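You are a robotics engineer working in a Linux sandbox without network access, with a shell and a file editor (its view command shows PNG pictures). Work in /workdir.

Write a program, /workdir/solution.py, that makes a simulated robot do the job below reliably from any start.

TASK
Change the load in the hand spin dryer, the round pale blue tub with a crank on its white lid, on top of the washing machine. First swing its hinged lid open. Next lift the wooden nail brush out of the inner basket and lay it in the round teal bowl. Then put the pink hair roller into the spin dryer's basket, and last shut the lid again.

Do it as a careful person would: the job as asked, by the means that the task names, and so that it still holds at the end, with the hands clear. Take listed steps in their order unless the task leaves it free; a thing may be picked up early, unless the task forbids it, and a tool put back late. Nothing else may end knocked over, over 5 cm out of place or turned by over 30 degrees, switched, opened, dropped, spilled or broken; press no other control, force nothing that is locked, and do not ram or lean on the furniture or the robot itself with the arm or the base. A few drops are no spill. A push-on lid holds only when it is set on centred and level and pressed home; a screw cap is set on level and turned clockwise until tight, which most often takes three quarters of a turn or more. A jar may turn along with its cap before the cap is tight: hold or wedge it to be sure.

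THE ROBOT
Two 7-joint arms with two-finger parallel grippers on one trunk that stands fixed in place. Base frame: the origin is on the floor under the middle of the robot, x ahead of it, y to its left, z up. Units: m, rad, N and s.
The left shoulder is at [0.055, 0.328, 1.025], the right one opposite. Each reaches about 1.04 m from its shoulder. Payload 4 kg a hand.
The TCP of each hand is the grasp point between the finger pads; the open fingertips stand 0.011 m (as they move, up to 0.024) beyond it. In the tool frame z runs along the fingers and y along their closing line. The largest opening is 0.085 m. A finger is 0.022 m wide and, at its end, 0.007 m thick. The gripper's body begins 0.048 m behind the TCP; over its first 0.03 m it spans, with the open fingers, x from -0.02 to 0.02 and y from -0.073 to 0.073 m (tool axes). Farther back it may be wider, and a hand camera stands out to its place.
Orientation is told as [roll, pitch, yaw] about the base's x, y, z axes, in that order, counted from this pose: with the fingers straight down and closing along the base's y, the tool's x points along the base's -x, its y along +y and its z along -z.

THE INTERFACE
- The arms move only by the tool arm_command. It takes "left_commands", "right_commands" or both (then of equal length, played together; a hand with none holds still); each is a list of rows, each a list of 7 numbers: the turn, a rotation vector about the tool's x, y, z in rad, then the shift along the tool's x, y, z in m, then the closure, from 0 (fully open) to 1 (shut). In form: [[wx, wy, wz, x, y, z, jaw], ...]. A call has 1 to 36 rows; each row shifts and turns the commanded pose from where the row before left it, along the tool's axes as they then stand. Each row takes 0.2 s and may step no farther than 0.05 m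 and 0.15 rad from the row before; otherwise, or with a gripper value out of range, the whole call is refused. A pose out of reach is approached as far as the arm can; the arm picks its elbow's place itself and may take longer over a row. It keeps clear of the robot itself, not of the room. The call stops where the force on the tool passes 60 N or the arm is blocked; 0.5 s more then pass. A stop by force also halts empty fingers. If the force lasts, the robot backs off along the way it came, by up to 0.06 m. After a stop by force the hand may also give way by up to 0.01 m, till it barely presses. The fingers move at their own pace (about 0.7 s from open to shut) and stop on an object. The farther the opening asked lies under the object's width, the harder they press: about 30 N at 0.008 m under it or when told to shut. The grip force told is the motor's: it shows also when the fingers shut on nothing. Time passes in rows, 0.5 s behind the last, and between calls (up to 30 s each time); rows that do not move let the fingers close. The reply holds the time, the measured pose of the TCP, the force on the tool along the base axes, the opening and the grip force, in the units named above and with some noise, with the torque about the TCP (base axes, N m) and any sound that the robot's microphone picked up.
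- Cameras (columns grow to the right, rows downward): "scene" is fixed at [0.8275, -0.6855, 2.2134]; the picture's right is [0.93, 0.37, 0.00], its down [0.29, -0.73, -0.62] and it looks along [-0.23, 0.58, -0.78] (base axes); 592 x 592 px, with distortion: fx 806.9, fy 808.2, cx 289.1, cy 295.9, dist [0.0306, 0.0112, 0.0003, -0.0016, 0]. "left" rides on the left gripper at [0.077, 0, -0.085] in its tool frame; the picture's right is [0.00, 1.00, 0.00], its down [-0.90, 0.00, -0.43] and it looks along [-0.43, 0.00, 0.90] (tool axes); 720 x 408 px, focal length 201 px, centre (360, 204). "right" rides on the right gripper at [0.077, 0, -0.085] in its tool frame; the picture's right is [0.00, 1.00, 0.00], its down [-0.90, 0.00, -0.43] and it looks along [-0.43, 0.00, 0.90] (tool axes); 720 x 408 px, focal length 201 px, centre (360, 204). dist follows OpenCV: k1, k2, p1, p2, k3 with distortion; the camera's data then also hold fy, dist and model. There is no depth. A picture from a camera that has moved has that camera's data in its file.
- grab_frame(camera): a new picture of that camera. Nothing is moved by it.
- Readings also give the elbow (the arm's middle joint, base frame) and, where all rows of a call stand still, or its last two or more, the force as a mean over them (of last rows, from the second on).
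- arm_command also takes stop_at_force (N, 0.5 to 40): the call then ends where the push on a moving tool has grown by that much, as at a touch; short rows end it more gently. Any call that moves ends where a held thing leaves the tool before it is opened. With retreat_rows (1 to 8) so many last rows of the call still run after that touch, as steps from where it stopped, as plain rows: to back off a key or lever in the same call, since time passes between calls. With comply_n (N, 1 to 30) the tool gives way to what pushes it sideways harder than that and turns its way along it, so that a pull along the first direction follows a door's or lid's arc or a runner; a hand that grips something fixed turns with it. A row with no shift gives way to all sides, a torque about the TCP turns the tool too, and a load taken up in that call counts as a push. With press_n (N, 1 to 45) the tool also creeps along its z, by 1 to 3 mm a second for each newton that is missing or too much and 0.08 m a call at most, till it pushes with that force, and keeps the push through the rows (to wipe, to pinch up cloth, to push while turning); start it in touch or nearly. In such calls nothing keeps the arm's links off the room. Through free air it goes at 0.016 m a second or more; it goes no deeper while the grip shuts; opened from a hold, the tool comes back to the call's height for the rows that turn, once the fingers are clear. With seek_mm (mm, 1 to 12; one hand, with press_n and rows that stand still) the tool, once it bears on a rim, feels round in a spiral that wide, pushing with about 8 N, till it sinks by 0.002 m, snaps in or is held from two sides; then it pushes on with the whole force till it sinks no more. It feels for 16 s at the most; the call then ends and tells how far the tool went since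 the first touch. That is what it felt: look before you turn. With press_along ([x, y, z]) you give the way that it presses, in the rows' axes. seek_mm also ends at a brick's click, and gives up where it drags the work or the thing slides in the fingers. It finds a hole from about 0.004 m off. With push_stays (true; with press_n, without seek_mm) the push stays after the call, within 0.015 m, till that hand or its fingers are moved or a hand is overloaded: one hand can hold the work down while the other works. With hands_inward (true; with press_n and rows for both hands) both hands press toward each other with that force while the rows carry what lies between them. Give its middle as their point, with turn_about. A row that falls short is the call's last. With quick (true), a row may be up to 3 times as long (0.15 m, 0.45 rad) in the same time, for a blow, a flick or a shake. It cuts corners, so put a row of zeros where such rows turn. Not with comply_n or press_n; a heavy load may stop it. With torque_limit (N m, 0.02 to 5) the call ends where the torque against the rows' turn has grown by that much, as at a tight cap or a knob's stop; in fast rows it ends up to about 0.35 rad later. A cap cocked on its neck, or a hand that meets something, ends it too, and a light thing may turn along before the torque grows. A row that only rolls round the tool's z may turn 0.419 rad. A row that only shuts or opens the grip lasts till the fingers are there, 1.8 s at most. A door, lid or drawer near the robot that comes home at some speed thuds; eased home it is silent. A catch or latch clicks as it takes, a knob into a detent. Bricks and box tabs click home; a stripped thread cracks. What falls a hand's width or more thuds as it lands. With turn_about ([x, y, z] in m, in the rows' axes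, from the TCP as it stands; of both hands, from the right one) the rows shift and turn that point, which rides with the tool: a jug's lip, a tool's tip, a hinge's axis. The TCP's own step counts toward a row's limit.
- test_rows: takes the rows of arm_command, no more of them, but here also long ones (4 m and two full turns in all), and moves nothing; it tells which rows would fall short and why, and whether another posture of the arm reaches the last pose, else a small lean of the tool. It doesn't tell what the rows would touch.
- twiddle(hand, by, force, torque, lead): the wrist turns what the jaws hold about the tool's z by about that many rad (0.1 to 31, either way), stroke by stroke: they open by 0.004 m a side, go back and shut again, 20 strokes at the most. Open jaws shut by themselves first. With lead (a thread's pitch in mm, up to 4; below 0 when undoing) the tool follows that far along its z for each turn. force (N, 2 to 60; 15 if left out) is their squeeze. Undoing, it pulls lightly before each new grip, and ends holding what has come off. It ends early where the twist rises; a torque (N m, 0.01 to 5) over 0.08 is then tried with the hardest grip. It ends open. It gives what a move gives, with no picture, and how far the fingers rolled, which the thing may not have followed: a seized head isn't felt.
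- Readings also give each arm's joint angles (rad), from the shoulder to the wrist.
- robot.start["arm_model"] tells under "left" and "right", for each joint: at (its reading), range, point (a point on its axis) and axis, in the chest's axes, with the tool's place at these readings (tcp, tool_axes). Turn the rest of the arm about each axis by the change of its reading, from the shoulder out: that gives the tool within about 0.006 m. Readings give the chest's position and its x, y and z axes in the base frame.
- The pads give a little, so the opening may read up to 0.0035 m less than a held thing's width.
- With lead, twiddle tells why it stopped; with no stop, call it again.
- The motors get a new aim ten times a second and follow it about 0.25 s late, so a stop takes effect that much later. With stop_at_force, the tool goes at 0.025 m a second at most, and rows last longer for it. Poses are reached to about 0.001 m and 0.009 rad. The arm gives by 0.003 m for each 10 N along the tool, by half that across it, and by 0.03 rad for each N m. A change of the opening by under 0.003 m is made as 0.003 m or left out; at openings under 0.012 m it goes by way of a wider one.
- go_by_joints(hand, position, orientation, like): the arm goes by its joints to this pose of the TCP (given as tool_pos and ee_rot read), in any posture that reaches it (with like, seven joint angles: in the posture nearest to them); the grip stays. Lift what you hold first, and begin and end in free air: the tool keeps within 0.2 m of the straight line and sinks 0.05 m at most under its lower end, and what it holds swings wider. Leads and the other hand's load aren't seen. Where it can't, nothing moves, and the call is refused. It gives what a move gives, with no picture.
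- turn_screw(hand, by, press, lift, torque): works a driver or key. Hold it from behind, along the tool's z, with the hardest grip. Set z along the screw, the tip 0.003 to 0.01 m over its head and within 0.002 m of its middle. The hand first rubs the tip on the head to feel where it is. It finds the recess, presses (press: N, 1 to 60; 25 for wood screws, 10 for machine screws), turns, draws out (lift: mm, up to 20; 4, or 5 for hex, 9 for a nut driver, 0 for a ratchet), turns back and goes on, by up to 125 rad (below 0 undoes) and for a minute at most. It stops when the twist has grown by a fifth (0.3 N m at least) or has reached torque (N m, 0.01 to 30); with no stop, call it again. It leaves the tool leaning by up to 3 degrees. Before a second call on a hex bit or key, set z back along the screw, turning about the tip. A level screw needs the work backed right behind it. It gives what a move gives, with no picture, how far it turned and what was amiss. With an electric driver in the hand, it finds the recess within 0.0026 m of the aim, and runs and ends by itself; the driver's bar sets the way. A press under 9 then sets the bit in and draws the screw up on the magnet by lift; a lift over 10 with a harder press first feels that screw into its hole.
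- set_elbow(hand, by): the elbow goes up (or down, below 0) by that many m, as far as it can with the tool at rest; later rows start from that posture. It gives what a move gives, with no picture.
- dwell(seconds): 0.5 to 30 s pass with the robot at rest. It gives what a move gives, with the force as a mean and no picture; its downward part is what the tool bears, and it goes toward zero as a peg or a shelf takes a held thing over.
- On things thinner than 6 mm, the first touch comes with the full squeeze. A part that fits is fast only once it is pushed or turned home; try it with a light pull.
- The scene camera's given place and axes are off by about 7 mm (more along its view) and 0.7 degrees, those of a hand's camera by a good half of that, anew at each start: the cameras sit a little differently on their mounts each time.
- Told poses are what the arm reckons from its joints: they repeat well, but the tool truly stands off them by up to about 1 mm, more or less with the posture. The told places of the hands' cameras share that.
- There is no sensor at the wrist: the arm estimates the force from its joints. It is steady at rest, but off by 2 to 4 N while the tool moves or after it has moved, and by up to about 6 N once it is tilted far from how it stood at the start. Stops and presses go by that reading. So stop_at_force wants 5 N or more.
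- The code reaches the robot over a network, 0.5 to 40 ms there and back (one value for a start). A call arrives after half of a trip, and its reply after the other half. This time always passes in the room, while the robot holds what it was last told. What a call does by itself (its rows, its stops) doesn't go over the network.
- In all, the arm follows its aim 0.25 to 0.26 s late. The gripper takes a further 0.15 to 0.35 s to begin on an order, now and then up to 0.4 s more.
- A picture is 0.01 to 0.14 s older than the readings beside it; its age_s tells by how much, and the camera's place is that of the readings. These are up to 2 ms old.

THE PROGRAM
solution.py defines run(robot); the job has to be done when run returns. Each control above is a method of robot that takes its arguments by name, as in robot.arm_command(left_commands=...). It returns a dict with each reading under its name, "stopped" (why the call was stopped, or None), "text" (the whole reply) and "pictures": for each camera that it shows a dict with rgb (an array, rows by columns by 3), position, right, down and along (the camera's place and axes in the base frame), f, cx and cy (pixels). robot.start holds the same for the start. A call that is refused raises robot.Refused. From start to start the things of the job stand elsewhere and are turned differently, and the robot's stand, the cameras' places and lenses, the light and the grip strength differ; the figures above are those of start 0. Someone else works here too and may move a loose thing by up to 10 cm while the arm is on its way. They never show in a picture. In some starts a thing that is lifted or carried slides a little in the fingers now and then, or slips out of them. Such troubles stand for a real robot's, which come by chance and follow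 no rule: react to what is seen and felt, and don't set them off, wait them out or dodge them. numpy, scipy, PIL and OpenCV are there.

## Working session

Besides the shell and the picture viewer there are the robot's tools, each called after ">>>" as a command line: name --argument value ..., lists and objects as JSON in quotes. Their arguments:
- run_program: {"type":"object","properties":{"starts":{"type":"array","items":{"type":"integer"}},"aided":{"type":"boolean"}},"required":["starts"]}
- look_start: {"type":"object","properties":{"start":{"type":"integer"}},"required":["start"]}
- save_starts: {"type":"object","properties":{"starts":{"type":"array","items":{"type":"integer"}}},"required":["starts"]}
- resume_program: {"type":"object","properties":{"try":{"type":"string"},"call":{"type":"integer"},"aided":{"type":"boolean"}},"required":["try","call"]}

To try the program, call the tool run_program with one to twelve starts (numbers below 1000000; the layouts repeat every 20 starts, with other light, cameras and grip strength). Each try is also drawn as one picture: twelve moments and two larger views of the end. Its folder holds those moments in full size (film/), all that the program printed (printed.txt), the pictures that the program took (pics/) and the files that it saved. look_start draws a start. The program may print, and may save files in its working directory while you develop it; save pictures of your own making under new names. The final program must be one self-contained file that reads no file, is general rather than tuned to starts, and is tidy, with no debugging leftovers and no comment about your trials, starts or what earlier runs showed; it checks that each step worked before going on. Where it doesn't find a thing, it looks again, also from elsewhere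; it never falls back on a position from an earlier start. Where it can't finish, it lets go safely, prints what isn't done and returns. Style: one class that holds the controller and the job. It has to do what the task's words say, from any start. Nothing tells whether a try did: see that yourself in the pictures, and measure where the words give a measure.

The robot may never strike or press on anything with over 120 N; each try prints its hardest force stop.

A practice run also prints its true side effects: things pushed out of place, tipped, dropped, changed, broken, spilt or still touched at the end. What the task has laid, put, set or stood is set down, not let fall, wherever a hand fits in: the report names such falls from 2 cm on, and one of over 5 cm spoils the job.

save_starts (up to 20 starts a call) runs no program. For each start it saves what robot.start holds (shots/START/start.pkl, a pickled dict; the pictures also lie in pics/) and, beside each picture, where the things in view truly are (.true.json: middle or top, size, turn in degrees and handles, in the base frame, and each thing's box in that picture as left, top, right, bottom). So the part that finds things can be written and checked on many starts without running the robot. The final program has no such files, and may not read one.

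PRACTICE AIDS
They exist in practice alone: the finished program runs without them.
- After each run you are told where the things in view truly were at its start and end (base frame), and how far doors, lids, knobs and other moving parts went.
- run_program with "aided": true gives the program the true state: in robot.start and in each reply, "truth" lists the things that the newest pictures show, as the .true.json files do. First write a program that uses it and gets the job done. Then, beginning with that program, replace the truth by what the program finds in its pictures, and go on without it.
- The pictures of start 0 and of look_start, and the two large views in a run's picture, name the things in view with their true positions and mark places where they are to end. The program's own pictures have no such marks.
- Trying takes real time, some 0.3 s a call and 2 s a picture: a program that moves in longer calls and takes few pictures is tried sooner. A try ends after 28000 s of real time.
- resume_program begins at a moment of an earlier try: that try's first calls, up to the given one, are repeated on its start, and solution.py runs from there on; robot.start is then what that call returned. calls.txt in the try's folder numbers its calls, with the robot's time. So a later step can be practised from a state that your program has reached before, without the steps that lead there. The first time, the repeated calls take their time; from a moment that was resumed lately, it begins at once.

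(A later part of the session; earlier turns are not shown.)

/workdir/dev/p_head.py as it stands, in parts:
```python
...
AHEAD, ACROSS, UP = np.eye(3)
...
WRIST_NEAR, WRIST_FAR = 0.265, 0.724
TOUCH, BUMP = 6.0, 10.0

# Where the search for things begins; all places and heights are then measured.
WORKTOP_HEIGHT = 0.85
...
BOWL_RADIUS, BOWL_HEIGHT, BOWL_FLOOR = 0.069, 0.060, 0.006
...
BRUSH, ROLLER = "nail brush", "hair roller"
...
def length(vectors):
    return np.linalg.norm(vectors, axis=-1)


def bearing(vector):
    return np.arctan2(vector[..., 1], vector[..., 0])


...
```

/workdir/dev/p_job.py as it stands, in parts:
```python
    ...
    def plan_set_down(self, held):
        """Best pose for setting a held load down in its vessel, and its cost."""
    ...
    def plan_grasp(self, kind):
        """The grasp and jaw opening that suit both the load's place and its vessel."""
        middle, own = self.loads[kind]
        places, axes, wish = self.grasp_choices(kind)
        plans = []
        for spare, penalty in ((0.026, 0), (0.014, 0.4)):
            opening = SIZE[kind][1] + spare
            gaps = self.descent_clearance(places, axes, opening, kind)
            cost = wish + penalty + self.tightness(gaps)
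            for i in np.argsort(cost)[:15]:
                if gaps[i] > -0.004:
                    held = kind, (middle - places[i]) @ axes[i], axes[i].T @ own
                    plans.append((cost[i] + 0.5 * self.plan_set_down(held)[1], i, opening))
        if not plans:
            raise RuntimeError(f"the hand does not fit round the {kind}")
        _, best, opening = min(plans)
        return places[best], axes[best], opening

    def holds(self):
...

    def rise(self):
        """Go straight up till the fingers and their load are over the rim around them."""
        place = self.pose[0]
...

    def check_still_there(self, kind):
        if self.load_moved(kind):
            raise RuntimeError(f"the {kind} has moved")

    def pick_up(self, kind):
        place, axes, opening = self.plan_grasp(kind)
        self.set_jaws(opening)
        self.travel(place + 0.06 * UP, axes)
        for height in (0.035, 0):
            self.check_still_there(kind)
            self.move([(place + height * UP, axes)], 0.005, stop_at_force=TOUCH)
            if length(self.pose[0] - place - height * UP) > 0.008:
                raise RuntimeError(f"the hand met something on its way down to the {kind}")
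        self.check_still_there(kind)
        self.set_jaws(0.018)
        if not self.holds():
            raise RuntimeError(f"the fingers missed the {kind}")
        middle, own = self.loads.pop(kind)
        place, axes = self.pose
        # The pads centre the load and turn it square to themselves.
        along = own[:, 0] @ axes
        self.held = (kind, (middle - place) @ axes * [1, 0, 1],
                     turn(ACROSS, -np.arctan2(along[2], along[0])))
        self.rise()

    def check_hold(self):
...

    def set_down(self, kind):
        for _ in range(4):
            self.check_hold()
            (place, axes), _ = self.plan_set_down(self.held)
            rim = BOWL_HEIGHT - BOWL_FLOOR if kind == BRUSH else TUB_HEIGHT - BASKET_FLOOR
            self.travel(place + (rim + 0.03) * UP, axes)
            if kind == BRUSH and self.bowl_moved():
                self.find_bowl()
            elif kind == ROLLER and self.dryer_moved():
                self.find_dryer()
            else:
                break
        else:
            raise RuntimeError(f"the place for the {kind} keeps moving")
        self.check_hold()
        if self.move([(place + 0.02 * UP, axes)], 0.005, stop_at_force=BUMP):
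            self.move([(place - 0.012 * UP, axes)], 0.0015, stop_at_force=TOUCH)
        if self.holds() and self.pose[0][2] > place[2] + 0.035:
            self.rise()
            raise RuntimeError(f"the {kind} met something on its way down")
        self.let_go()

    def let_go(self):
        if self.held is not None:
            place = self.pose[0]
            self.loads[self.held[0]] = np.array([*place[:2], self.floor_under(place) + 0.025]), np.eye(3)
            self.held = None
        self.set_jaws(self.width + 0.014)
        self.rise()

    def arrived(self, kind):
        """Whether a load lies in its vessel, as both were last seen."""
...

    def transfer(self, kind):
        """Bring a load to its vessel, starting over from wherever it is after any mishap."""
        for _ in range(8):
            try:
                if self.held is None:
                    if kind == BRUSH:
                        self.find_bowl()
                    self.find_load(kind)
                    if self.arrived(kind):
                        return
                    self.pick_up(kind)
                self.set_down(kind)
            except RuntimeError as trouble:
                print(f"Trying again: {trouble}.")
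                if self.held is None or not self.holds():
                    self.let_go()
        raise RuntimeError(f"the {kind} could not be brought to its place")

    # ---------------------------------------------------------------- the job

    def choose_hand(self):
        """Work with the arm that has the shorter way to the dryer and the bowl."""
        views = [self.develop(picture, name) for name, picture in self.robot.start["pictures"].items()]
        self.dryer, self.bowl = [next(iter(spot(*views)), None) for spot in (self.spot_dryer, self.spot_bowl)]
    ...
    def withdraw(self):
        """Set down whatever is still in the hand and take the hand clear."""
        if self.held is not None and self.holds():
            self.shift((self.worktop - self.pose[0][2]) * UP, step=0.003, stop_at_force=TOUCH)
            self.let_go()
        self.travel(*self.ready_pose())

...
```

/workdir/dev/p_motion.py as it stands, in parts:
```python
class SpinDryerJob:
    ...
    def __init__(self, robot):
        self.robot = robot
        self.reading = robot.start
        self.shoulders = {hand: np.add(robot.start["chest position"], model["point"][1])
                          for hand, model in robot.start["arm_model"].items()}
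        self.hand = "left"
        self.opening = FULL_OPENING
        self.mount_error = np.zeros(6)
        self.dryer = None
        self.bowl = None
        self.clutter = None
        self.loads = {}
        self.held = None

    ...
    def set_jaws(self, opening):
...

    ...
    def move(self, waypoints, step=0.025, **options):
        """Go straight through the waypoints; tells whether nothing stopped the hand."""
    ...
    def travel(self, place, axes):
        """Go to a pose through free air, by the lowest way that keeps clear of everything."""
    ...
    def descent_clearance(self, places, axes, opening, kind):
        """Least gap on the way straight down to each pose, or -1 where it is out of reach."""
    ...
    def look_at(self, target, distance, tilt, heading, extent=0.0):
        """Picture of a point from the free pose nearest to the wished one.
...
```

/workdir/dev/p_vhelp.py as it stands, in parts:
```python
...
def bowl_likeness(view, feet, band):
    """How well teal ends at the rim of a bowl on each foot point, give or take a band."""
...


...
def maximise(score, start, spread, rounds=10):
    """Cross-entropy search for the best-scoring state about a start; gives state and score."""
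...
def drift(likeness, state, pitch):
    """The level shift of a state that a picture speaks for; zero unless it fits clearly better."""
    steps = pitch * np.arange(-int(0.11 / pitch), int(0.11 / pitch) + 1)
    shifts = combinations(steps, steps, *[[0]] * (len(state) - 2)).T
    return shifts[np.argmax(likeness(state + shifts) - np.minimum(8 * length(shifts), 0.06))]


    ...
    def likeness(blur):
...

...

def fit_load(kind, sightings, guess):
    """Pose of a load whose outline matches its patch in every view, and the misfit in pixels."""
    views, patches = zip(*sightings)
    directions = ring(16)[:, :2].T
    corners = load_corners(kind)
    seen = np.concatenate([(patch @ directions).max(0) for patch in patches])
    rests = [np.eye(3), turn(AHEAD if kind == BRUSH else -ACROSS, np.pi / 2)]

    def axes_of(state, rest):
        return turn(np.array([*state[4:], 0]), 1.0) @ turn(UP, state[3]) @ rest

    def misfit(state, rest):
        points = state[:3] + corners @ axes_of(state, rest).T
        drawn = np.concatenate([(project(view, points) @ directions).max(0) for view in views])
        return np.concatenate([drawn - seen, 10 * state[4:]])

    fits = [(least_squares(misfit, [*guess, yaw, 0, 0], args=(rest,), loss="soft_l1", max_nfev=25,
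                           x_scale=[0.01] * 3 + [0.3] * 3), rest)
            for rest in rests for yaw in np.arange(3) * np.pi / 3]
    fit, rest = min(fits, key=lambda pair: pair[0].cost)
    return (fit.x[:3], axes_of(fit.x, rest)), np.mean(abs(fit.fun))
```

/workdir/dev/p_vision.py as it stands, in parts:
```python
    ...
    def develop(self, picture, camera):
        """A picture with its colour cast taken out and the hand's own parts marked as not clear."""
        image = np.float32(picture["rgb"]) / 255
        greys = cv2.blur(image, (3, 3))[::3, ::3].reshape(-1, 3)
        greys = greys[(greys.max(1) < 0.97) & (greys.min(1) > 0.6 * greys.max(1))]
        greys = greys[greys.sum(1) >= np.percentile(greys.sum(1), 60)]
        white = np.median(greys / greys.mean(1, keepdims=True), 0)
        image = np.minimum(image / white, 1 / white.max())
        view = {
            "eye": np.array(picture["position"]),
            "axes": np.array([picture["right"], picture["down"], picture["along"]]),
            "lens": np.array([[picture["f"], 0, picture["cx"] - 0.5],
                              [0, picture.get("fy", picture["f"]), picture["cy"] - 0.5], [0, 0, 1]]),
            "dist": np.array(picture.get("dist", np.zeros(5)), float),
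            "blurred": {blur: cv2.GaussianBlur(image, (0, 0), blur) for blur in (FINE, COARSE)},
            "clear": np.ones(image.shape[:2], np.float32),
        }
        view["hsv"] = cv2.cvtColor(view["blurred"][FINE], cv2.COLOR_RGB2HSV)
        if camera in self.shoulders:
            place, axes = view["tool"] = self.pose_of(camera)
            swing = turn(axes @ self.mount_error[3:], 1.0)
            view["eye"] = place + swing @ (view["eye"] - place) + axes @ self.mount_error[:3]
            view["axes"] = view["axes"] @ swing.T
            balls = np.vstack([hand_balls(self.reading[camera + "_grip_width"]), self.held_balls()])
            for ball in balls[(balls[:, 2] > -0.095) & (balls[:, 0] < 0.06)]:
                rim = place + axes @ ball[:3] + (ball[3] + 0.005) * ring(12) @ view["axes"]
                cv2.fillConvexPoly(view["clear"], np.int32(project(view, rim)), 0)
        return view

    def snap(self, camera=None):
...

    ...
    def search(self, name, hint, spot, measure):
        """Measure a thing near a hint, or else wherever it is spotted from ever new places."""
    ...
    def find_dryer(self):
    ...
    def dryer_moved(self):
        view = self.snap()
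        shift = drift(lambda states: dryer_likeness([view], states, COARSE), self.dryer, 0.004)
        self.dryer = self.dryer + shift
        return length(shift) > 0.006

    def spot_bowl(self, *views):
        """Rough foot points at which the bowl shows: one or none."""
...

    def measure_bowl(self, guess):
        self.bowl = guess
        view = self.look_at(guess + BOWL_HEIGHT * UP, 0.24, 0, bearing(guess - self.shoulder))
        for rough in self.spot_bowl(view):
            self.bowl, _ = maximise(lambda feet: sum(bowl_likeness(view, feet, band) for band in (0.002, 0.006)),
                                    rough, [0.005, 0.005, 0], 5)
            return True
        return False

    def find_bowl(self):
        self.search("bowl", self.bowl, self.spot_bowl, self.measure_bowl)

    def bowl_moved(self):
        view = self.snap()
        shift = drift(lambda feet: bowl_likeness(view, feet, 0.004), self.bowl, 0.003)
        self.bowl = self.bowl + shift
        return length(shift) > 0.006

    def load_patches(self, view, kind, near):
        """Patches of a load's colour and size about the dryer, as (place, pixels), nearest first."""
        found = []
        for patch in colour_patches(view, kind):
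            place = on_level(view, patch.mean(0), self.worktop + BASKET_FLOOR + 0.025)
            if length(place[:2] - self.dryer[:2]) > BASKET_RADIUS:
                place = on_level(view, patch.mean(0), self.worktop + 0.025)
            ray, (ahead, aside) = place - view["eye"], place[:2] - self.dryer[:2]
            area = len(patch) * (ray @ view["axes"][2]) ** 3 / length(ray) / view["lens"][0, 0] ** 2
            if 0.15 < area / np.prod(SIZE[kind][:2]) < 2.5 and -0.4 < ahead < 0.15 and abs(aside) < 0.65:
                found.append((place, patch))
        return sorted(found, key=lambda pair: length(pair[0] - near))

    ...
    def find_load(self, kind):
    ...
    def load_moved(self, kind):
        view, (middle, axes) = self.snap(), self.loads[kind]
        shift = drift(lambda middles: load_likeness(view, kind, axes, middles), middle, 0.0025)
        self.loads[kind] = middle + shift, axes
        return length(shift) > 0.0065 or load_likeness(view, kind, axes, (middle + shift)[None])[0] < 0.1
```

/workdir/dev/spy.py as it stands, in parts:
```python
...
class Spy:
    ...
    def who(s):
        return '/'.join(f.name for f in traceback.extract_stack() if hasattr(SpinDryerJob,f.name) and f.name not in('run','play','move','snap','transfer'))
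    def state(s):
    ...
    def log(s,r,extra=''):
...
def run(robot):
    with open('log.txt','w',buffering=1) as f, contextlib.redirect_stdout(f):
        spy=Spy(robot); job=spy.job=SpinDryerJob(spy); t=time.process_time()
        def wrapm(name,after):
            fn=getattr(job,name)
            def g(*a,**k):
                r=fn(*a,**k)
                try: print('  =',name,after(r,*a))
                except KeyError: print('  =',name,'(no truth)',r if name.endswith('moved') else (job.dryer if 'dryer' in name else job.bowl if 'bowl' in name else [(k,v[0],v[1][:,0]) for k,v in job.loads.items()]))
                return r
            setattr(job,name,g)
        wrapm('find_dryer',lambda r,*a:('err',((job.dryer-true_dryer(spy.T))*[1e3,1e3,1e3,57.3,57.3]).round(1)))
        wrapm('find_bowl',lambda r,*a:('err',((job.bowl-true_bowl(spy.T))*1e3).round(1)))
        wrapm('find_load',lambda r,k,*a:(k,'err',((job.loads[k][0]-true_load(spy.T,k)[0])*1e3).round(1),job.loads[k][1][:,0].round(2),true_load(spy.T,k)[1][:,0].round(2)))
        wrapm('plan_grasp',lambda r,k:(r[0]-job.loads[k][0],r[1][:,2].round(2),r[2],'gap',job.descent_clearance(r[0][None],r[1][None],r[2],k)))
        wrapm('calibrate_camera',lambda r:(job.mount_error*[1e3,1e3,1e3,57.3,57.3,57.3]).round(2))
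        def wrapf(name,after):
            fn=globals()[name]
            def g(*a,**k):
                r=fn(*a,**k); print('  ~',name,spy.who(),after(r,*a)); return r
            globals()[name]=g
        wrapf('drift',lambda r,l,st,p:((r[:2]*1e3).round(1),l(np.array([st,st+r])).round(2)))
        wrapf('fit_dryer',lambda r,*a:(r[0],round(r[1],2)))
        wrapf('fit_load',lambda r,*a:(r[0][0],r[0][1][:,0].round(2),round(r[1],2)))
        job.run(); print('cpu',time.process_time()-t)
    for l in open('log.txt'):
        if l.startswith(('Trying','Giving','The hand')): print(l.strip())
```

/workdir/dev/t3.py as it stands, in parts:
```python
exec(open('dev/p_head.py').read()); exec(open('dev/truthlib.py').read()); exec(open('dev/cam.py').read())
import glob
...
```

View /workdir/dev/m.png

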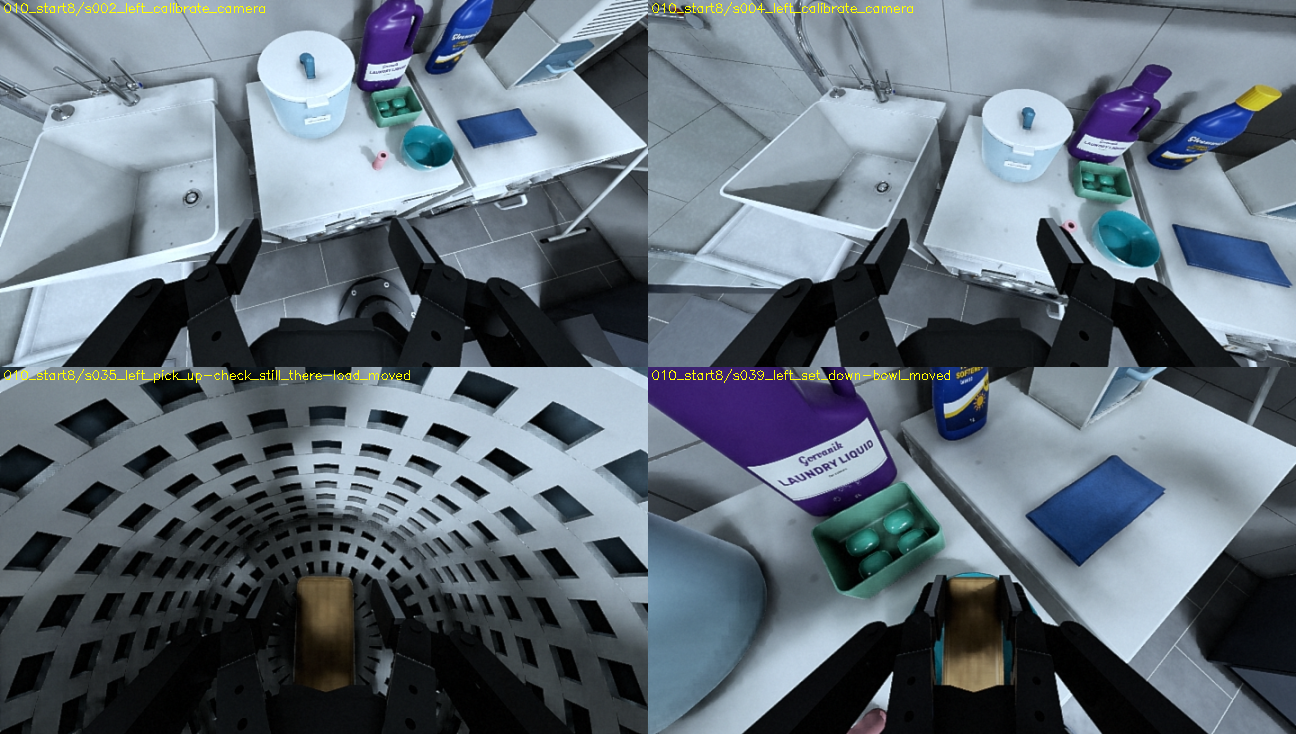

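```bash
cd /workdir && python - <<'E'
s=open('dev/p_vision.py').read()
a=s.index('    def measure_bowl'); b=s.index('    def load_patches')
s=s[:a]+'''    def measure_bowl(self, guess):
        """Fit the bowl's rim from above, and line the scene camera up on it."""
        self.bowl = guess
        view = self.look_at(guess + BOWL_HEIGHT * UP, 0.24, 0, bearing(guess - self.shoulder))
        for rough in self.spot_bowl(view):
            self.bowl, _ = fit_bowl(view, rough)
            in_scene, score = fit_bowl(self.snap("scene"), self.bowl)
            if score > 0.3:
                self.scene_error += self.bowl - in_scene
            return True
        return False

    def find_bowl(self):
        self.search("bowl", self.bowl, self.spot_bowl, self.measure_bowl)

    def bowl_moved(self):
        views = self.snap(), self.snap("scene")
        shift = drift(lambda feet: sum(bowl_likeness(view, feet, 0.004) for view in views), self.bowl, 0.003)
        self.bowl = self.bowl + shift
        return length(shift) > MOVED

'''+s[b:]
s=s.replace("return length(shift) > 0.006\n","return length(shift) > MOVED\n").replace("length(shift) > 0.0065","length(shift) > MOVED")
s=s.replace('''        if camera in self.shoulders:
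            place, axes = view["tool"]''','''        if camera == "scene":
            view["eye"] += self.scene_error
        else:
            place, axes = view["tool"]''')
open('dev/p_vision.py','w').write(s)

s=open('dev/p_vhelp.py').read()
s=s.replace('''def fit_load(''','''def fit_bowl(view, guess):
    """Foot point of the bowl near a guess that best fits a picture, and how well it does."""
    return maximise(lambda feet: np.mean([bowl_likeness(view, feet, band) for band in (0.002, 0.008)], 0),
                    guess, [0.015, 0.015, 0], 7)


def fit_load(''')
s=s.replace('''    return shifts[np.argmax(likeness(state + shifts) - np.minimum(8 * length(shifts), 0.06))]
''','''    scores = likeness(state + shifts) - np.minimum(8 * length(shifts), 0.06)
    return shifts[np.argmax(scores)] * (scores.max() > 0.2)
''')
open('dev/p_vhelp.py','w').write(s)
s=open('dev/p_motion.py').read()
s=s.replace("        self.mount_error = np.zeros(6)\n","        self.mount_error = np.zeros(6)\n        self.scene_error = np.zeros(3)\n")
s=s.replace("        self.held = None\n\n","        self.held = None\n        self.picked_at = None\n        self.last_aim = None\n\n",1)
open('dev/p_motion.py','w').write(s)
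s=open('dev/p_head.py').read()
s=s.replace("TOUCH, BUMP = 6.0, 10.0\n","TOUCH, BUMP = 6.0, 10.0\nMOVED = 0.0065\n")
open('dev/p_head.py','w').write(s)

s=open('dev/p_job.py').read()
a=s.index('    def check_still_there'); b=s.index('        self.set_jaws(0.018)')
s=s[:a]+'''    def descend(self, pose, heights, name, moved):
        """Come down on a pose in stages, and look at each whether the thing aimed at has moved."""
        place, axes = pose
        # A place that two measurements in a row agree on outweighs these half-hidden glimpses.
        confirmed = self.last_aim is not None and length(place - self.last_aim) < MOVED / 2
        self.last_aim = None
        self.travel(place + heights[0] * UP, axes)
        for height in heights:
            if height < heights[0]:
                self.move([(place + height * UP, axes)], 0.005, stop_at_force=TOUCH)
            if length(self.pose[0] - place - height * UP) > 0.012:
                raise RuntimeError(f"the hand was stopped on its way down to the {name}")
            if not confirmed and moved():
                self.last_aim = place
                raise RuntimeError(f"the {name} has moved")

    def pick_up(self, kind):
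        grasp, opening = self.plan_grasp(kind)
        self.set_jaws(opening)
        self.descend(grasp, (0.07, 0.04, 0), kind, lambda: self.load_moved(kind))
'''+s[b:]
s=s.replace("return places[best], axes[best], opening","return (places[best], axes[best]), opening")
s=s.replace('''        place, axes = self.pose
        # The pads''','''        place, axes = self.picked_at = self.pose
        # The pads''')
a=s.index('    def set_down'); b=s.index('    def let_go')
s=s[:a]+'''    def set_down(self, kind):
        self.check_hold()
        pose, _ = self.plan_set_down(self.held)
        if kind == BRUSH:
            self.descend(pose, (0.10, 0.065, 0.025), "bowl", self.bowl_moved)
        else:
            self.descend(pose, (0.16, 0.10, 0.025), "spin dryer", self.dryer_moved)
        self.check_hold()
        self.lower_to_touch(pose)

    def lower_to_touch(self, pose):
        self.move([(pose[0] - 0.012 * UP, pose[1])], 0.0015, stop_at_force=TOUCH)
        self.let_go()

'''+s[b:]
a=s.index('    def transfer'); b=s.index('    # ---------------------------------------------------------------- the job')
s=s[:a]+'''    def transfer(self, kind):
        """Bring a load to its vessel, starting over from wherever it is after any mishap."""
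        for _ in range(10):
            try:
                if kind == BRUSH:
                    self.find_bowl()
                elif self.held is not None:
                    self.find_dryer()
                if self.held is None:
                    self.find_load(kind)
                    if self.arrived(kind):
                        return
                    self.pick_up(kind)
                self.set_down(kind)
            except RuntimeError as trouble:
                print(f"Trying again: {trouble}.")
                if self.held is not None and self.holds():
                    self.rise()
                else:
                    self.let_go()
        raise RuntimeError(f"the {kind} could not be brought to its place")

'''+s[b:]
s=s.replace('''        """Set down whatever is still in the hand and take the hand clear."""
        if self.held is not None and self.holds():
            self.shift((self.worktop - self.pose[0][2]) * UP, step=0.003, stop_at_force=TOUCH)
            self.let_go()
''','''        """Put back whatever is still in the hand and take the hand clear."""
        if self.held is not None and self.holds():
            self.descend(self.picked_at, (0.16, 0.025), "load's old place", lambda: False)
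            self.lower_to_touch(self.picked_at)
''')
open('dev/p_job.py','w').write(s)
s=open('dev/spy.py').read()
s=s.replace("lambda r,k:(r[0]-job.loads[k][0],r[1][:,2].round(2),r[2],'gap',job.descent_clearance(r[0][None],r[1][None],r[2],k))","lambda r,k:(r[0][0]-job.loads[k][0],r[0][1][:,2].round(2),r[1],'gap',job.descent_clearance(r[0][0][None],r[0][1][None],r[1],k))")
s=s.replace("not in('run','play','move','snap','transfer')","not in('run','play','move','snap','transfer','search','measure_dryer','measure_load','measure_bowl')")
open('dev/spy.py','w').write(s)
E
cat > dev/lg.sh <<'E'
#!/bin/bash
# lg.sh run pattern
grep -E "$2" /workdir/runs/$1/log.txt | sed 's/|q.*|//; s/array//g; s/np.float..//g; s/, dtype=float32//; s/[(),]//g; s/  */ /g' | cut -c1-${3:-170}
E
chmod +x dev/lg.sh; dev/build.sh x_slow.py
```

```text
1210 ../solution.py
```

>>> run_program --starts '[8,2]' --aided true

```text
start 8: the program ran to its end; ended at 205 s after 130 calls; force stops 0; side effects: none; picture: runs/011_start8/film.png
truly, at the start (base frame, m): hand spin dryer lid middle [0.901, 0.216, 1.026], turned to -0.0 degrees (shut 0.0, open 100.0); mixing bowl middle [0.681, -0.088, 0.878], turned -140.0 degrees; hair roller middle [0.671, 0.048, 0.88], turned 153.0 degrees; tumble dryer program dial middle [0.556, -0.519, 0.774], turned to -0.0 degrees (shut 0.0, open 315.0); washing machine soap drawer middle [0.623, 0.296, 0.767], slid to 0.0 (shut 0.0, open 0.2); tumble dryer water tank middle [0.629, -0.332, 0.766], slid to 0.0 (shut 0.0, open 0.2)
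truly, at the end (base frame, m): hand spin dryer lid middle [0.904, 0.216, 1.026], turned to -0.0 degrees (shut 0.0, open 100.0); nail brush middle [0.683, -0.084, 0.867], turned -39.0 degrees; mixing bowl middle [0.682, -0.088, 0.878], turned -140.0 degrees; tumble dryer program dial middle [0.556, -0.519, 0.774], turned to -0.0 degrees (shut 0.0, open 315.0); tumble dryer water tank middle [0.629, -0.332, 0.766], slid to 0.0 (shut 0.0, open 0.2); spin dryer crank middle [0.869, 0.214, 1.05], turned to 0.0 degrees (shut 0.0, open 360.0)
truly, parts that move: hand spin dryer lid turns from 0 (shut) to 100 (open) degrees: -0 at the start, -0 to 94.2 on the way, -0 at the end; tumble dryer program dial turns from 0 (shut) to 315 (open) degrees: -0 at the start, -0 to -0 on the way, -0 at the end; washing machine soap drawer slides from 0 (shut) to 200 (open) mm: 0 at the start, 0 to 0 on the way, 0 at the end; tumble dryer water tank slides from 0 (shut) to 200 (open) mm: 0 at the start, 0 to 0 on the way, 0 at the end; spin dryer crank turns from 0 (shut) to 360 (open) degrees: 0 at the start, 0 to 0 on the way, 0 at the end; washing machine program dial turns from 0 (shut) to 315 (open) degrees: -0 at the start, -0 to -0 on the way, -0 at the end; spin dryer basket turns from 0 (shut) to 360 (open) degrees: 0 at the start, -0.4 to 0 on the way, -0.4 at the end; spin dryer basket turns from 0 (shut) to 360 (open) degrees: 0 at the start, -0.4 to 0 on the way, -0.4 at the end

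start 2: the program ran to its end; ended at 267 s after 167 calls; force stops 0; side effects: none; picture: runs/011_start2/film.png
truly, at the start (base frame, m): hand spin dryer lid middle [0.787, -0.006, 1.024], turned to -0.0 degrees (shut 0.0, open 100.0); mixing bowl middle [0.564, -0.262, 0.876], turned -7.0 degrees; hair roller middle [0.557, 0.012, 0.878], turned -3.0 degrees; washing machine start button middle [0.502, -0.267, 0.756], slid to -0.0 (shut 0.0, open 0.002); laundry capsule middle [0.673, -0.295, 0.86], turned -97.0 degrees; tumble dryer water tank middle [0.535, -0.459, 0.764], slid to 0.0 (shut 0.0, open 0.2); face cloth middle [0.629, -0.518, 0.851], its own corners [[0.561, -0.623, 0.849], [0.566, -0.623, 0.855], [0.593, -0.404, 0.854], [0.589, -0.404, 0.849]], 53% lying open; laundry capsule middle [0.68, -0.235, 0.86], turned -97.0 degrees; laundry capsule tub middle [0.699, -0.268, 0.871], turned -97.0 degrees; washing machine power button middle [0.514, -0.163, 0.756], slid to -0.0 (shut 0.0, open 0.002); laundry capsule middle [0.719, -0.3, 0.86], turned -97.0 degrees
truly, at the end (base frame, m): hand spin dryer lid middle [0.774, -0.005, 1.024], turned to -0.0 degrees (shut 0.0, open 100.0); nail brush middle [0.562, -0.263, 0.865], turned 7.0 degrees; mixing bowl middle [0.564, -0.262, 0.876], turned -7.0 degrees; hair roller middle [0.805, 0.006, 0.92], turned -13.0 degrees; spin dryer crank middle [0.739, -0.001, 1.048], turned to -0.0 degrees (shut 0.0, open 360.0); laundry capsule middle [0.673, -0.295, 0.86], turned -97.0 degrees; laundry capsule middle [0.68, -0.235, 0.86], turned -97.0 degrees; laundry capsule tub middle [0.699, -0.268, 0.871], turned -97.0 degrees
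truly, parts that move: hand spin dryer lid turns from 0 (shut) to 100 (open) degrees: -0 at the start, -0 to 94.1 on the way, -0 at the end; washing machine start button slides from 0 (shut) to 2 (open) mm: -0 at the start, -0 to -0 on the way, -0 at the end; tumble dryer water tank slides from 0 (shut) to 200 (open) mm: 0 at the start, 0 to 0 on the way, 0 at the end; washing machine power button slides from 0 (shut) to 2 (open) mm: -0 at the start, -0 to -0 on the way, -0 at the end; spin dryer crank turns from 0 (shut) to 360 (open) degrees: 0 at the start, 0 to 0 on the way, -0 at the end; washing machine program dial turns from 0 (shut) to 315 (open) degrees: -0 at the start, -0 to -0 on the way, -0 at the end; washing machine soap drawer slides from 0 (shut) to 200 (open) mm: 0 at the start, 0 to 0 on the way, 0 at the end; spin dryer basket turns from 0 (shut) to 360 (open) degrees: -0 at the start, -0 to -0 on the way, -0 at the end
Trying again: the nail brush slipped out of the fingers.
Trying again: the nail brush slipped out of the fingers.
Giving up: the hand did not get where it was sent. Not done: shut the lid.
```

```bash
cd /workdir && dev/lg.sh 011_start2 'pick_up|plan_grasp|= find_load|Trying' 210 | head -44; echo; dev/lg.sh 011_start2 'shut_lid|= find_dryer|finger at' 400 | sed 's/ N\[.*B\[[^]]*\]//' | tail -42
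```

```text
 = find_load 'nail brush' 'err' [ 1.5 -0.2 0.7] [-0.99 0.11 0. ] [ 0.99 -0.12 0. ]
 = plan_grasp [ 0.0279 -0.0031 0.0115] [ 0.47 -0.05 -0.88] 0.064 'gap' [0.0126]
#30 59.0 pick_up/set_jaws n1 p[ 0.726 -0.096 1.071] lean51 F[-1. -2. -0.] w0.0641 g0.0 D[ 0.79 -0.007 0.846] 94.1 N[0.79 -0.006 0.902] R[0.557 0.012 0.878] B[0.564 -0.262 0.876] 
#31 63.1 pick_up/descend/travel n17 p[ 0.82 -0.009 0.991] lean30 F[-1. -2. 0.] w0.0641 g0.1 D[ 0.79 -0.007 0.846] 94.1 N[0.79 -0.006 0.902] R[0.557 0.012 0.878] B[0.564 -0.262 0.876] 
 ~ drift pick_up/descend/load_moved [ 0. -2.5] [0.81 0.97]
#33 65.0 pick_up/descend n6 p[ 0.818 -0.008 0.961] lean28 F[ 1. -2. 0.] w0.0641 g0.0 D[ 0.79 -0.007 0.846] 94.1 N[0.79 -0.006 0.902] R[0.557 0.012 0.878] B[0.564 -0.262 0.876] 
 ~ drift pick_up/descend/load_moved [0. 2.5] [0.79 0.92]
#35 67.3 pick_up/descend n8 p[ 0.82 -0.01 0.922] lean28 F[-1. -3. 1.] w0.0641 g0.0 D[ 0.79 -0.007 0.846] 94.1 N[0.79 -0.006 0.902] R[0.557 0.012 0.878] B[0.564 -0.262 0.876] 
 ~ drift pick_up/descend/load_moved [0. 0.] [0.5 0.5]
#37 69.3 pick_up/set_jaws n1 p[ 0.82 -0.01 0.922] lean28 F[-1. -3. 1.] w0.038 g22.8 D[ 0.79 -0.007 0.846] 94.1 N[0.79 -0.006 0.902] R[0.557 0.012 0.878] B[0.564 -0.262 0.876] 
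#38 70.8 pick_up/rise/shift n14 p[ 0.82 -0.009 0.969] lean29 F[-1. -2. -1.] w0.018 g0.0 D[ 0.79 -0.007 0.846] 94.1 N[0.793 -0.007 0.902] R[0.557 0.012 0.878] B[0.564 -0.262 0.876] STOP stopped in row 5 right ha
Trying again: the nail brush slipped out of the fingers.
 = find_load 'nail brush' 'err' [1.6 0.2 0.8] [ 1. -0.08 -0. ] [ 0.99 -0.1 0. ]
 = plan_grasp [ 0.028 -0.0022 0.0114] [ 0.47 -0.04 -0.88] 0.064 'gap' [0.0127]
#49 91.1 pick_up/set_jaws n1 p[ 0.728 -0.097 1.071] lean50 F[-1. -3. -0.] w0.0644 g0.0 D[ 0.79 -0.007 0.846] 94.1 N[0.793 -0.007 0.902] R[0.557 0.012 0.878] B[0.564 -0.262 0.876] 
#50 95.2 pick_up/descend/travel n17 p[ 0.823 -0.008 0.993] lean30 F[ 1. -1. -2.] w0.0644 g0.2 D[ 0.79 -0.007 0.846] 94.1 N[0.793 -0.007 0.902] R[0.557 0.012 0.878] B[0.564 -0.262 0.876] 
 ~ drift pick_up/descend/load_moved [0. 0.] [0.95 0.95]
#52 97.3 pick_up/descend n7 p[ 0.822 -0.009 0.961] lean29 F[-1. -1. 2.] w0.0644 g0.0 D[ 0.79 -0.007 0.846] 94.1 N[0.793 -0.007 0.902] R[0.557 0.012 0.878] B[0.564 -0.262 0.876] 
 ~ drift pick_up/descend/load_moved [0. 0.] [0.86 0.86]
#54 99.6 pick_up/descend n8 p[ 0.823 -0.01 0.922] lean28 F[ 0. -3. -0.] w0.0644 g0.1 D[ 0.79 -0.007 0.846] 94.1 N[0.793 -0.007 0.902] R[0.557 0.012 0.878] B[0.564 -0.262 0.876] 
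 ~ drift pick_up/descend/load_moved [-2.5 0. ] [0.46 0.49]
#56 101.2 pick_up/set_jaws n1 p[ 0.823 -0.01 0.922] lean28 F[ 0. -3. -0.] w0.038 g23.0 D[ 0.79 -0.007 0.846] 94.1 N[0.793 -0.007 0.902] R[0.557 0.012 0.878] B[0.564 -0.262 0.876] 
#57 102.8 pick_up/rise/shift n14 p[ 0.822 -0.01 0.992] lean30 F[-1. -3. 0.] w0.018 g0.0 D[ 0.79 -0.007 0.846] 94.1 N[0.806 -0.008 0.902] R[0.557 0.012 0.878] B[0.564 -0.262 0.876] STOP stopped in row 7 right ha
Trying again: the nail brush slipped out of the fingers.
 = find_load 'nail brush' 'err' [1.8 0.7 0.8] [ 1. 0.03 -0. ] [1. 0.02 0. ]
 = plan_grasp [0.0033 0.0001 0.0119] [ 0.41 0.01 -0.91] 0.064 'gap' [0.0107]
#68 120.1 pick_up/set_jaws n1 p[ 0.719 -0.077 1.072] lean51 F[-0. -3. -0.] w0.0641 g0.1 D[ 0.79 -0.007 0.846] 94.1 N[0.806 -0.008 0.902] R[0.557 0.012 0.878] B[0.564 -0.262 0.876] 
#69 123.1 pick_up/descend/travel n11 p[ 0.811 -0.007 0.991] lean27 F[-2. -3. 0.] w0.0641 g0.1 D[ 0.79 -0.007 0.846] 94.1 N[0.806 -0.008 0.902] R[0.557 0.012 0.878] B[0.564 -0.262 0.876] 
 ~ drift pick_up/descend/load_moved [0. 0.] [0.93 0.93]
#71 125.0 pick_up/descend n6 p[ 0.811 -0.007 0.963] lean25 F[-2. -1. 0.] w0.0641 g0.0 D[ 0.79 -0.007 0.846] 94.1 N[0.806 -0.008 0.902] R[0.557 0.012 0.878] B[0.564 -0.262 0.876] 
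 ~ drift pick_up/descend/load_moved [0. 0.] [0.95 0.95]
#73 127.6 pick_up/descend n9 p[ 0.81 -0.008 0.922] lean24 F[ 0. -1. 0.] w0.0641 g0.1 D[ 0.79 -0.007 0.846] 94.1 N[0.806 -0.008 0.902] R[0.557 0.012 0.878] B[0.564 -0.262 0.876] 
 ~ drift pick_up/descend/load_moved [0. 0.] [0.7 0.7]
#75 129.6 pick_up/set_jaws n1 p[ 0.811 -0.008 0.922] lean24 F[ 0. -1. 0.] w0.038 g23.5 D[ 0.79 -0.007 0.846] 94.1 N[0.806 -0.008 0.902] R[0.557 0.012 0.878] B[0.564 -0.262 0.876] 
#76 132.9 pick_up/rise/shift n14 p[ 0.811 -0.008 1.081] lean33 F[ 1. -3. -2.] w0.038 g22.9 D[ 0.79 -0.007 0.846] 94.1 N[0.809 -0.006 1.061]t9 R[0.557 0.012 0.878] B[0.564 -0.262 0.876] 
 = find_load 'nail brush' 'err' [3.3 1.9 1.8] [ 0.99 0.14 -0. ] [0.99 0.12 0. ]
 = find_load 'hair roller' 'err' [ 0.9 -0.4 0.2] [0. 0. 1.] [0. 0. 1.]
 = plan_grasp [-0.0028 -0.0019 0.0233] [ 0.35 0.24 -0.91] 0.055999999999999994 'gap' [0.0327]
#102 165.1 pick_up/set_jaws n1 p[ 0.528 -0.054 0.957] lean51 F[-0. -2. -1.] w0.056 g0.0 D[ 0.79 -0.007 0.846] 94.1 N[0.562 -0.263 0.865] R[0.557 0.012 0.878] B[0.564 -0.262 0.876] 
#103 167.1 pick_up/descend/travel n7 p[0.555 0.01 0.972] lean25 F[-2. -3. -1.] w0.056 g0.1 D[ 0.79 -0.007 0.846] 94.1 N[0.562 -0.263 0.865] R[0.557 0.012 0.878] B[0.564 -0.262 0.876] 
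 ~ drift pick_up/descend/load_moved [2.5 2.5] [0.8 0.89]
#105 169.2 pick_up/descend n7 p[0.555 0.01 0.941] lean25 F[-2. -4. 2.] w0.056 g0.0 D[ 0.79 -0.007 0.846] 94.1 N[0.562 -0.263 0.865] R[0.557 0.012 0.878] B[0.564 -0.262 0.876] 
 ~ drift pick_up/descend/load_moved [0. 0.] [0.88 0.88]
#107 171.6 pick_up/descend n8 p[0.555 0.01 0.901] lean25 F[-3. -1. 0.] w0.056 g0.0 D[ 0.79 -0.007 0.846] 94.1 N[0.562 -0.263 0.865] R[0.557 0.012 0.878] B[0.564 -0.262 0.876] 

#137 223.1 shut_lid/pull_lid_forward/set_jaws n1 p[ 0.825 -0.01 1.266] lean105 F[ 0. 1. -1.] w0.0497 g18.4 D[ 0.776 -0.005 0.846] 72.9 
#138 225.4 shut_lid/pull_lid_forward n9 p[ 0.739 -0.001 1.224] lean105 F[-1. 1. 2.] w0.0497 g17.3 D[ 0.776 -0.005 0.846] 50.4 
#139 227.0 shut_lid/pull_lid_forward/set_jaws n1 p[ 0.74 -0.001 1.224] lean105 F[ 1. -0. -2.] w0.0619 g0.0 D[ 0.776 -0.005 0.846] 50.2 
#140 228.1 shut_lid/pull_lid_forward/set_jaws n1 p[ 0.74 -0.001 1.224] lean105 F[ 1. -0. -2.] w0.072 g0.1 D[ 0.776 -0.005 0.846] 50.2 
#141 229.4 shut_lid/pull_lid_forward n4 p[0.664 0.006 1.2 ] lean105 F[ 3. -3. -1.] w0.072 g0.0 D[ 0.776 -0.005 0.846] 50.2 
#142 230.6 shut_lid/find_dryer/set_jaws n1 p[0.664 0.007 1.201] lean105 F[ 2. -2. -2.] w0.0851 g0.0 D[ 0.776 -0.005 0.846] 50.2 
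#143 231.6 shut_lid/find_dryer/look_at/travel n2 p[0.626 0.012 1.172] lean95 F[ 0. -1. -0.] w0.0851 g0.0 D[ 0.776 -0.005 0.846] 50.2 
#145 233.7 shut_lid/find_dryer/look_at/travel n7 p[0.682 0.006 1.115] lean60 F[-2. -1. 0.] w0.0851 g0.1 D[ 0.776 -0.005 0.846] 50.2 
 ~ fit_dryer shut_lid/find_dryer [ 0.7743 -0.0052 0.8448 -0.1088 0.8852] 0.6
 ~ fit_dryer shut_lid/find_dryer [ 0.9812 0.0714 0.8293 -0.2632 -0.0087] 0.22
 = find_dryer 'err' [-1.5 -0.1 -1.2 0.2 0.5]
#147 236.5 shut_lid/set_jaws n1 p[0.682 0.006 1.114] lean60 F[-1. -1. 0.] w0.0 g18.5 D[ 0.776 -0.005 0.846] 50.2 
#148 241.5 shut_lid/travel n22 p[ 0.74 -0.001 1.284] lean55 F[-2. -2. -0.] w0.0 g18.7 D[ 0.776 -0.005 0.846] 50.2 
#149 242.7 shut_lid n2 p[ 0.772 -0.006 1.263] lean55 F[ 1. -1. -1.] w0.0 g18.7 D[ 0.776 -0.005 0.846] 50.2 
 finger at 58.720020128932866
#150 243.5 shut_lid n1 p[ 0.754 -0.003 1.25 ] lean55 F[-0. 0. -3.] w0.0 g18.6 D[ 0.776 -0.005 0.846] 50.2 
 finger at 53.87480098728653
#151 244.2 shut_lid n1 p[ 0.734 -0.001 1.238] lean55 F[-1. -1. -0.] w0.0 g18.4 D[ 0.776 -0.005 0.846] 48.8 
 finger at 49.029581845640195
#152 245.2 shut_lid n1 p[0.717 0.001 1.223] lean55 F[-2. -2. -1.] w0.0 g18.7 D[ 0.776 -0.005 0.846] 44.0 
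 finger at 44.18436270399386
#153 246.0 shut_lid n1 p[0.703 0.002 1.207] lean55 F[-0. -2. -1.] w0.0 g19.0 D[ 0.776 -0.005 0.846] 39.2 
 finger at 39.33914356234752
#154 246.7 shut_lid n1 p[0.689 0.004 1.191] lean55 F[ 0. -3. 1.] w0.0 g18.1 D[ 0.776 -0.005 0.846] 33.9 
 finger at 34.493924420701184
#155 247.4 shut_lid n1 p[0.678 0.006 1.171] lean55 F[-1. -2. -2.] w0.0 g18.6 D[ 0.776 -0.005 0.846] 26.9 
 finger at 29.64870527905485
#156 248.2 shut_lid n1 p[0.67 0.007 1.154] lean55 F[-2. -1. 0.] w0.0 g18.3 D[ 0.776 -0.005 0.846] -0.0 heard=thud
 finger at 24.803486137408512
#157 248.9 shut_lid n1 p[0.663 0.007 1.133] lean55 F[-1. -2. -1.] w0.0 g18.6 D[ 0.776 -0.005 0.846] -0.0 
 finger at 19.958266995762177
#158 249.6 shut_lid n1 p[0.657 0.008 1.116] lean55 F[-1. -3. -0.] w0.0 g18.4 D[ 0.776 -0.005 0.846] -0.0 
 finger at 15.113047854115838
#159 250.3 shut_lid n1 p[0.654 0.008 1.094] lean55 F[-0. -1. -2.] w0.0 g18.4 D[ 0.776 -0.005 0.846] -0.0 
 finger at 10.267828712469498
#160 251.1 shut_lid n1 p[0.652 0.008 1.075] lean55 F[-1. -1. 0.] w0.0 g18.5 D[ 0.776 -0.005 0.846] -0.0 
 finger at 5.422609570823167
#161 255.6 shut_lid n23 p[0.651 0.008 1.053] lean55 F[ 0. -4. 0.] w0.0 g13.1 D[ 0.776 -0.005 0.846] -0.0 STOP stopped in row 20 right hand: the force on the tool changed by as much as was asked; the commanded pose now lies on the row's line as far along as the tool got
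#162 256.9 shut_lid/shift n3 p[0.632 0.009 1.104] lean55 F[-0. -1. -0.] w0.0 g18.4 D[ 0.776 -0.005 0.846] -0.0 
#163 258.5 shut_lid/find_dryer/set_jaws n1 p[0.632 0.008 1.103] lean55 F[-1. -1. -0.] w0.0851 g0.0 D[ 0.776 -0.005 0.846] -0.0 
#164 260.6 shut_lid/find_dryer/look_at/travel n4 p[0.7 0.003 1.162] lean40 F[ 0. -1. -2.] w0.0851 g0.1 D[ 0.776 -0.005 0.846] -0.0 
#166 263.5 shut_lid/find_dryer/look_at/travel n8 p[0.598 0.013 1.078] lean67 F[-0. -2. -0.] w0.0851 g0.0 D[ 0.776 -0.005 0.846] -0.0 
```

```bash
cd /workdir && dev/lg.sh 011_start8 'shut_lid|finger at' 400 | sed 's/ N\[.*B\[[^]]*\]//' | tail -33
```

```text
#109 173.9 shut_lid/set_jaws n1 p[0.797 0.21 1.114] lean61 F[1. 1. 0.] w0.0 g25.2 D[0.903 0.216 0.848] 49.1 
#110 179.0 shut_lid/travel n22 p[0.861 0.214 1.284] lean55 F[ 0. 2. -0.] w0.0 g24.8 D[0.903 0.216 0.848] 49.1 
#111 180.7 shut_lid n2 p[0.893 0.215 1.262] lean55 F[-2. 2. -3.] w0.0 g25.0 D[0.903 0.216 0.848] 49.1 
 finger at 57.216028558331836
#112 182.2 shut_lid n1 p[0.875 0.215 1.247] lean55 F[-2. 1. -0.] w0.0 g24.5 D[0.903 0.216 0.848] 49.1 
 finger at 52.28729868939257
#113 183.1 shut_lid n1 p[0.856 0.213 1.235] lean55 F[-0. 1. -1.] w0.0 g24.9 D[0.903 0.217 0.848] 47.1 
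 finger at 47.35856882045332
#114 183.8 shut_lid n1 p[0.839 0.212 1.22 ] lean55 F[ 1. 3. -0.] w0.0 g25.5 D[0.903 0.217 0.848] 42.4 
 finger at 42.429838951514064
#115 184.5 shut_lid n1 p[0.823 0.212 1.202] lean55 F[-1. 2. 1.] w0.0 g25.0 D[0.903 0.217 0.848] 37.1 
 finger at 37.50110908257481
#116 185.2 shut_lid n1 p[0.811 0.21 1.186] lean55 F[-0. 1. 1.] w0.0 g24.8 D[0.903 0.216 0.848] 31.9 
 finger at 32.57237921363554
#117 186.0 shut_lid n1 p[0.801 0.21 1.167] lean55 F[-1. 2. 2.] w0.0 g33.7 D[0.903 0.216 0.848] 27.3 
 finger at 27.64364934469629
#118 187.4 shut_lid n1 p[0.794 0.209 1.147] lean55 F[-0. 0. 0.] w0.0 g24.9 D[0.906 0.217 0.848] -0.0 heard=thud
 finger at 22.71491947575703
#119 188.3 shut_lid n1 p[0.787 0.209 1.127] lean55 F[2. 0. 1.] w0.0 g25.8 D[0.906 0.217 0.848] -0.0 
 finger at 17.786189606817775
#120 189.0 shut_lid n1 p[0.782 0.208 1.108] lean55 F[ 1. -1. 0.] w0.0 g24.7 D[0.906 0.217 0.848] -0.0 
 finger at 12.85745973787852
#121 190.0 shut_lid n1 p[0.779 0.208 1.087] lean55 F[-1. 1. -1.] w0.0 g24.6 D[0.906 0.217 0.848] -0.0 
 finger at 7.928729868939259
#122 190.7 shut_lid n1 p[0.778 0.209 1.067] lean55 F[1. 2. 0.] w0.0 g25.0 D[0.906 0.217 0.848] -0.0 
 finger at 3.0
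#123 193.7 shut_lid n17 p[0.778 0.209 1.055] lean55 F[-0. 2. 1.] w0.0 g34.2 D[0.906 0.217 0.848] -0.0 STOP stopped in row 13 left hand: the force on the tool changed by as much as was asked; the commanded pose now lies on the row's line as far along as the tool got
#124 194.8 shut_lid/shift n3 p[0.758 0.208 1.105] lean55 F[ 0. 2. -2.] w0.0 g25.2 D[0.906 0.217 0.848] -0.0 
#125 196.3 shut_lid/find_dryer/set_jaws n1 p[0.758 0.208 1.105] lean55 F[ 1. 2. -2.] w0.0852 g0.1 D[0.906 0.217 0.848] -0.0 
#126 198.0 shut_lid/find_dryer/look_at/travel n4 p[0.829 0.212 1.162] lean41 F[-1. 2. -1.] w0.0852 g0.1 D[0.906 0.217 0.848] -0.0 
#128 200.5 shut_lid/find_dryer/look_at/travel n7 p[0.691 0.2 1.055] lean75 F[-1. 1. -2.] w0.0852 g0.1 D[0.906 0.217 0.848] -0.0 
 ~ fit_dryer shut_lid/find_dryer [ 0.9067 0.2167 0.8471 0.0552 -0.0051] 0.65
 ~ fit_dryer shut_lid/find_dryer [ 0.9068 0.2167 0.847 0.0551 -0.005 ] 0.65
```

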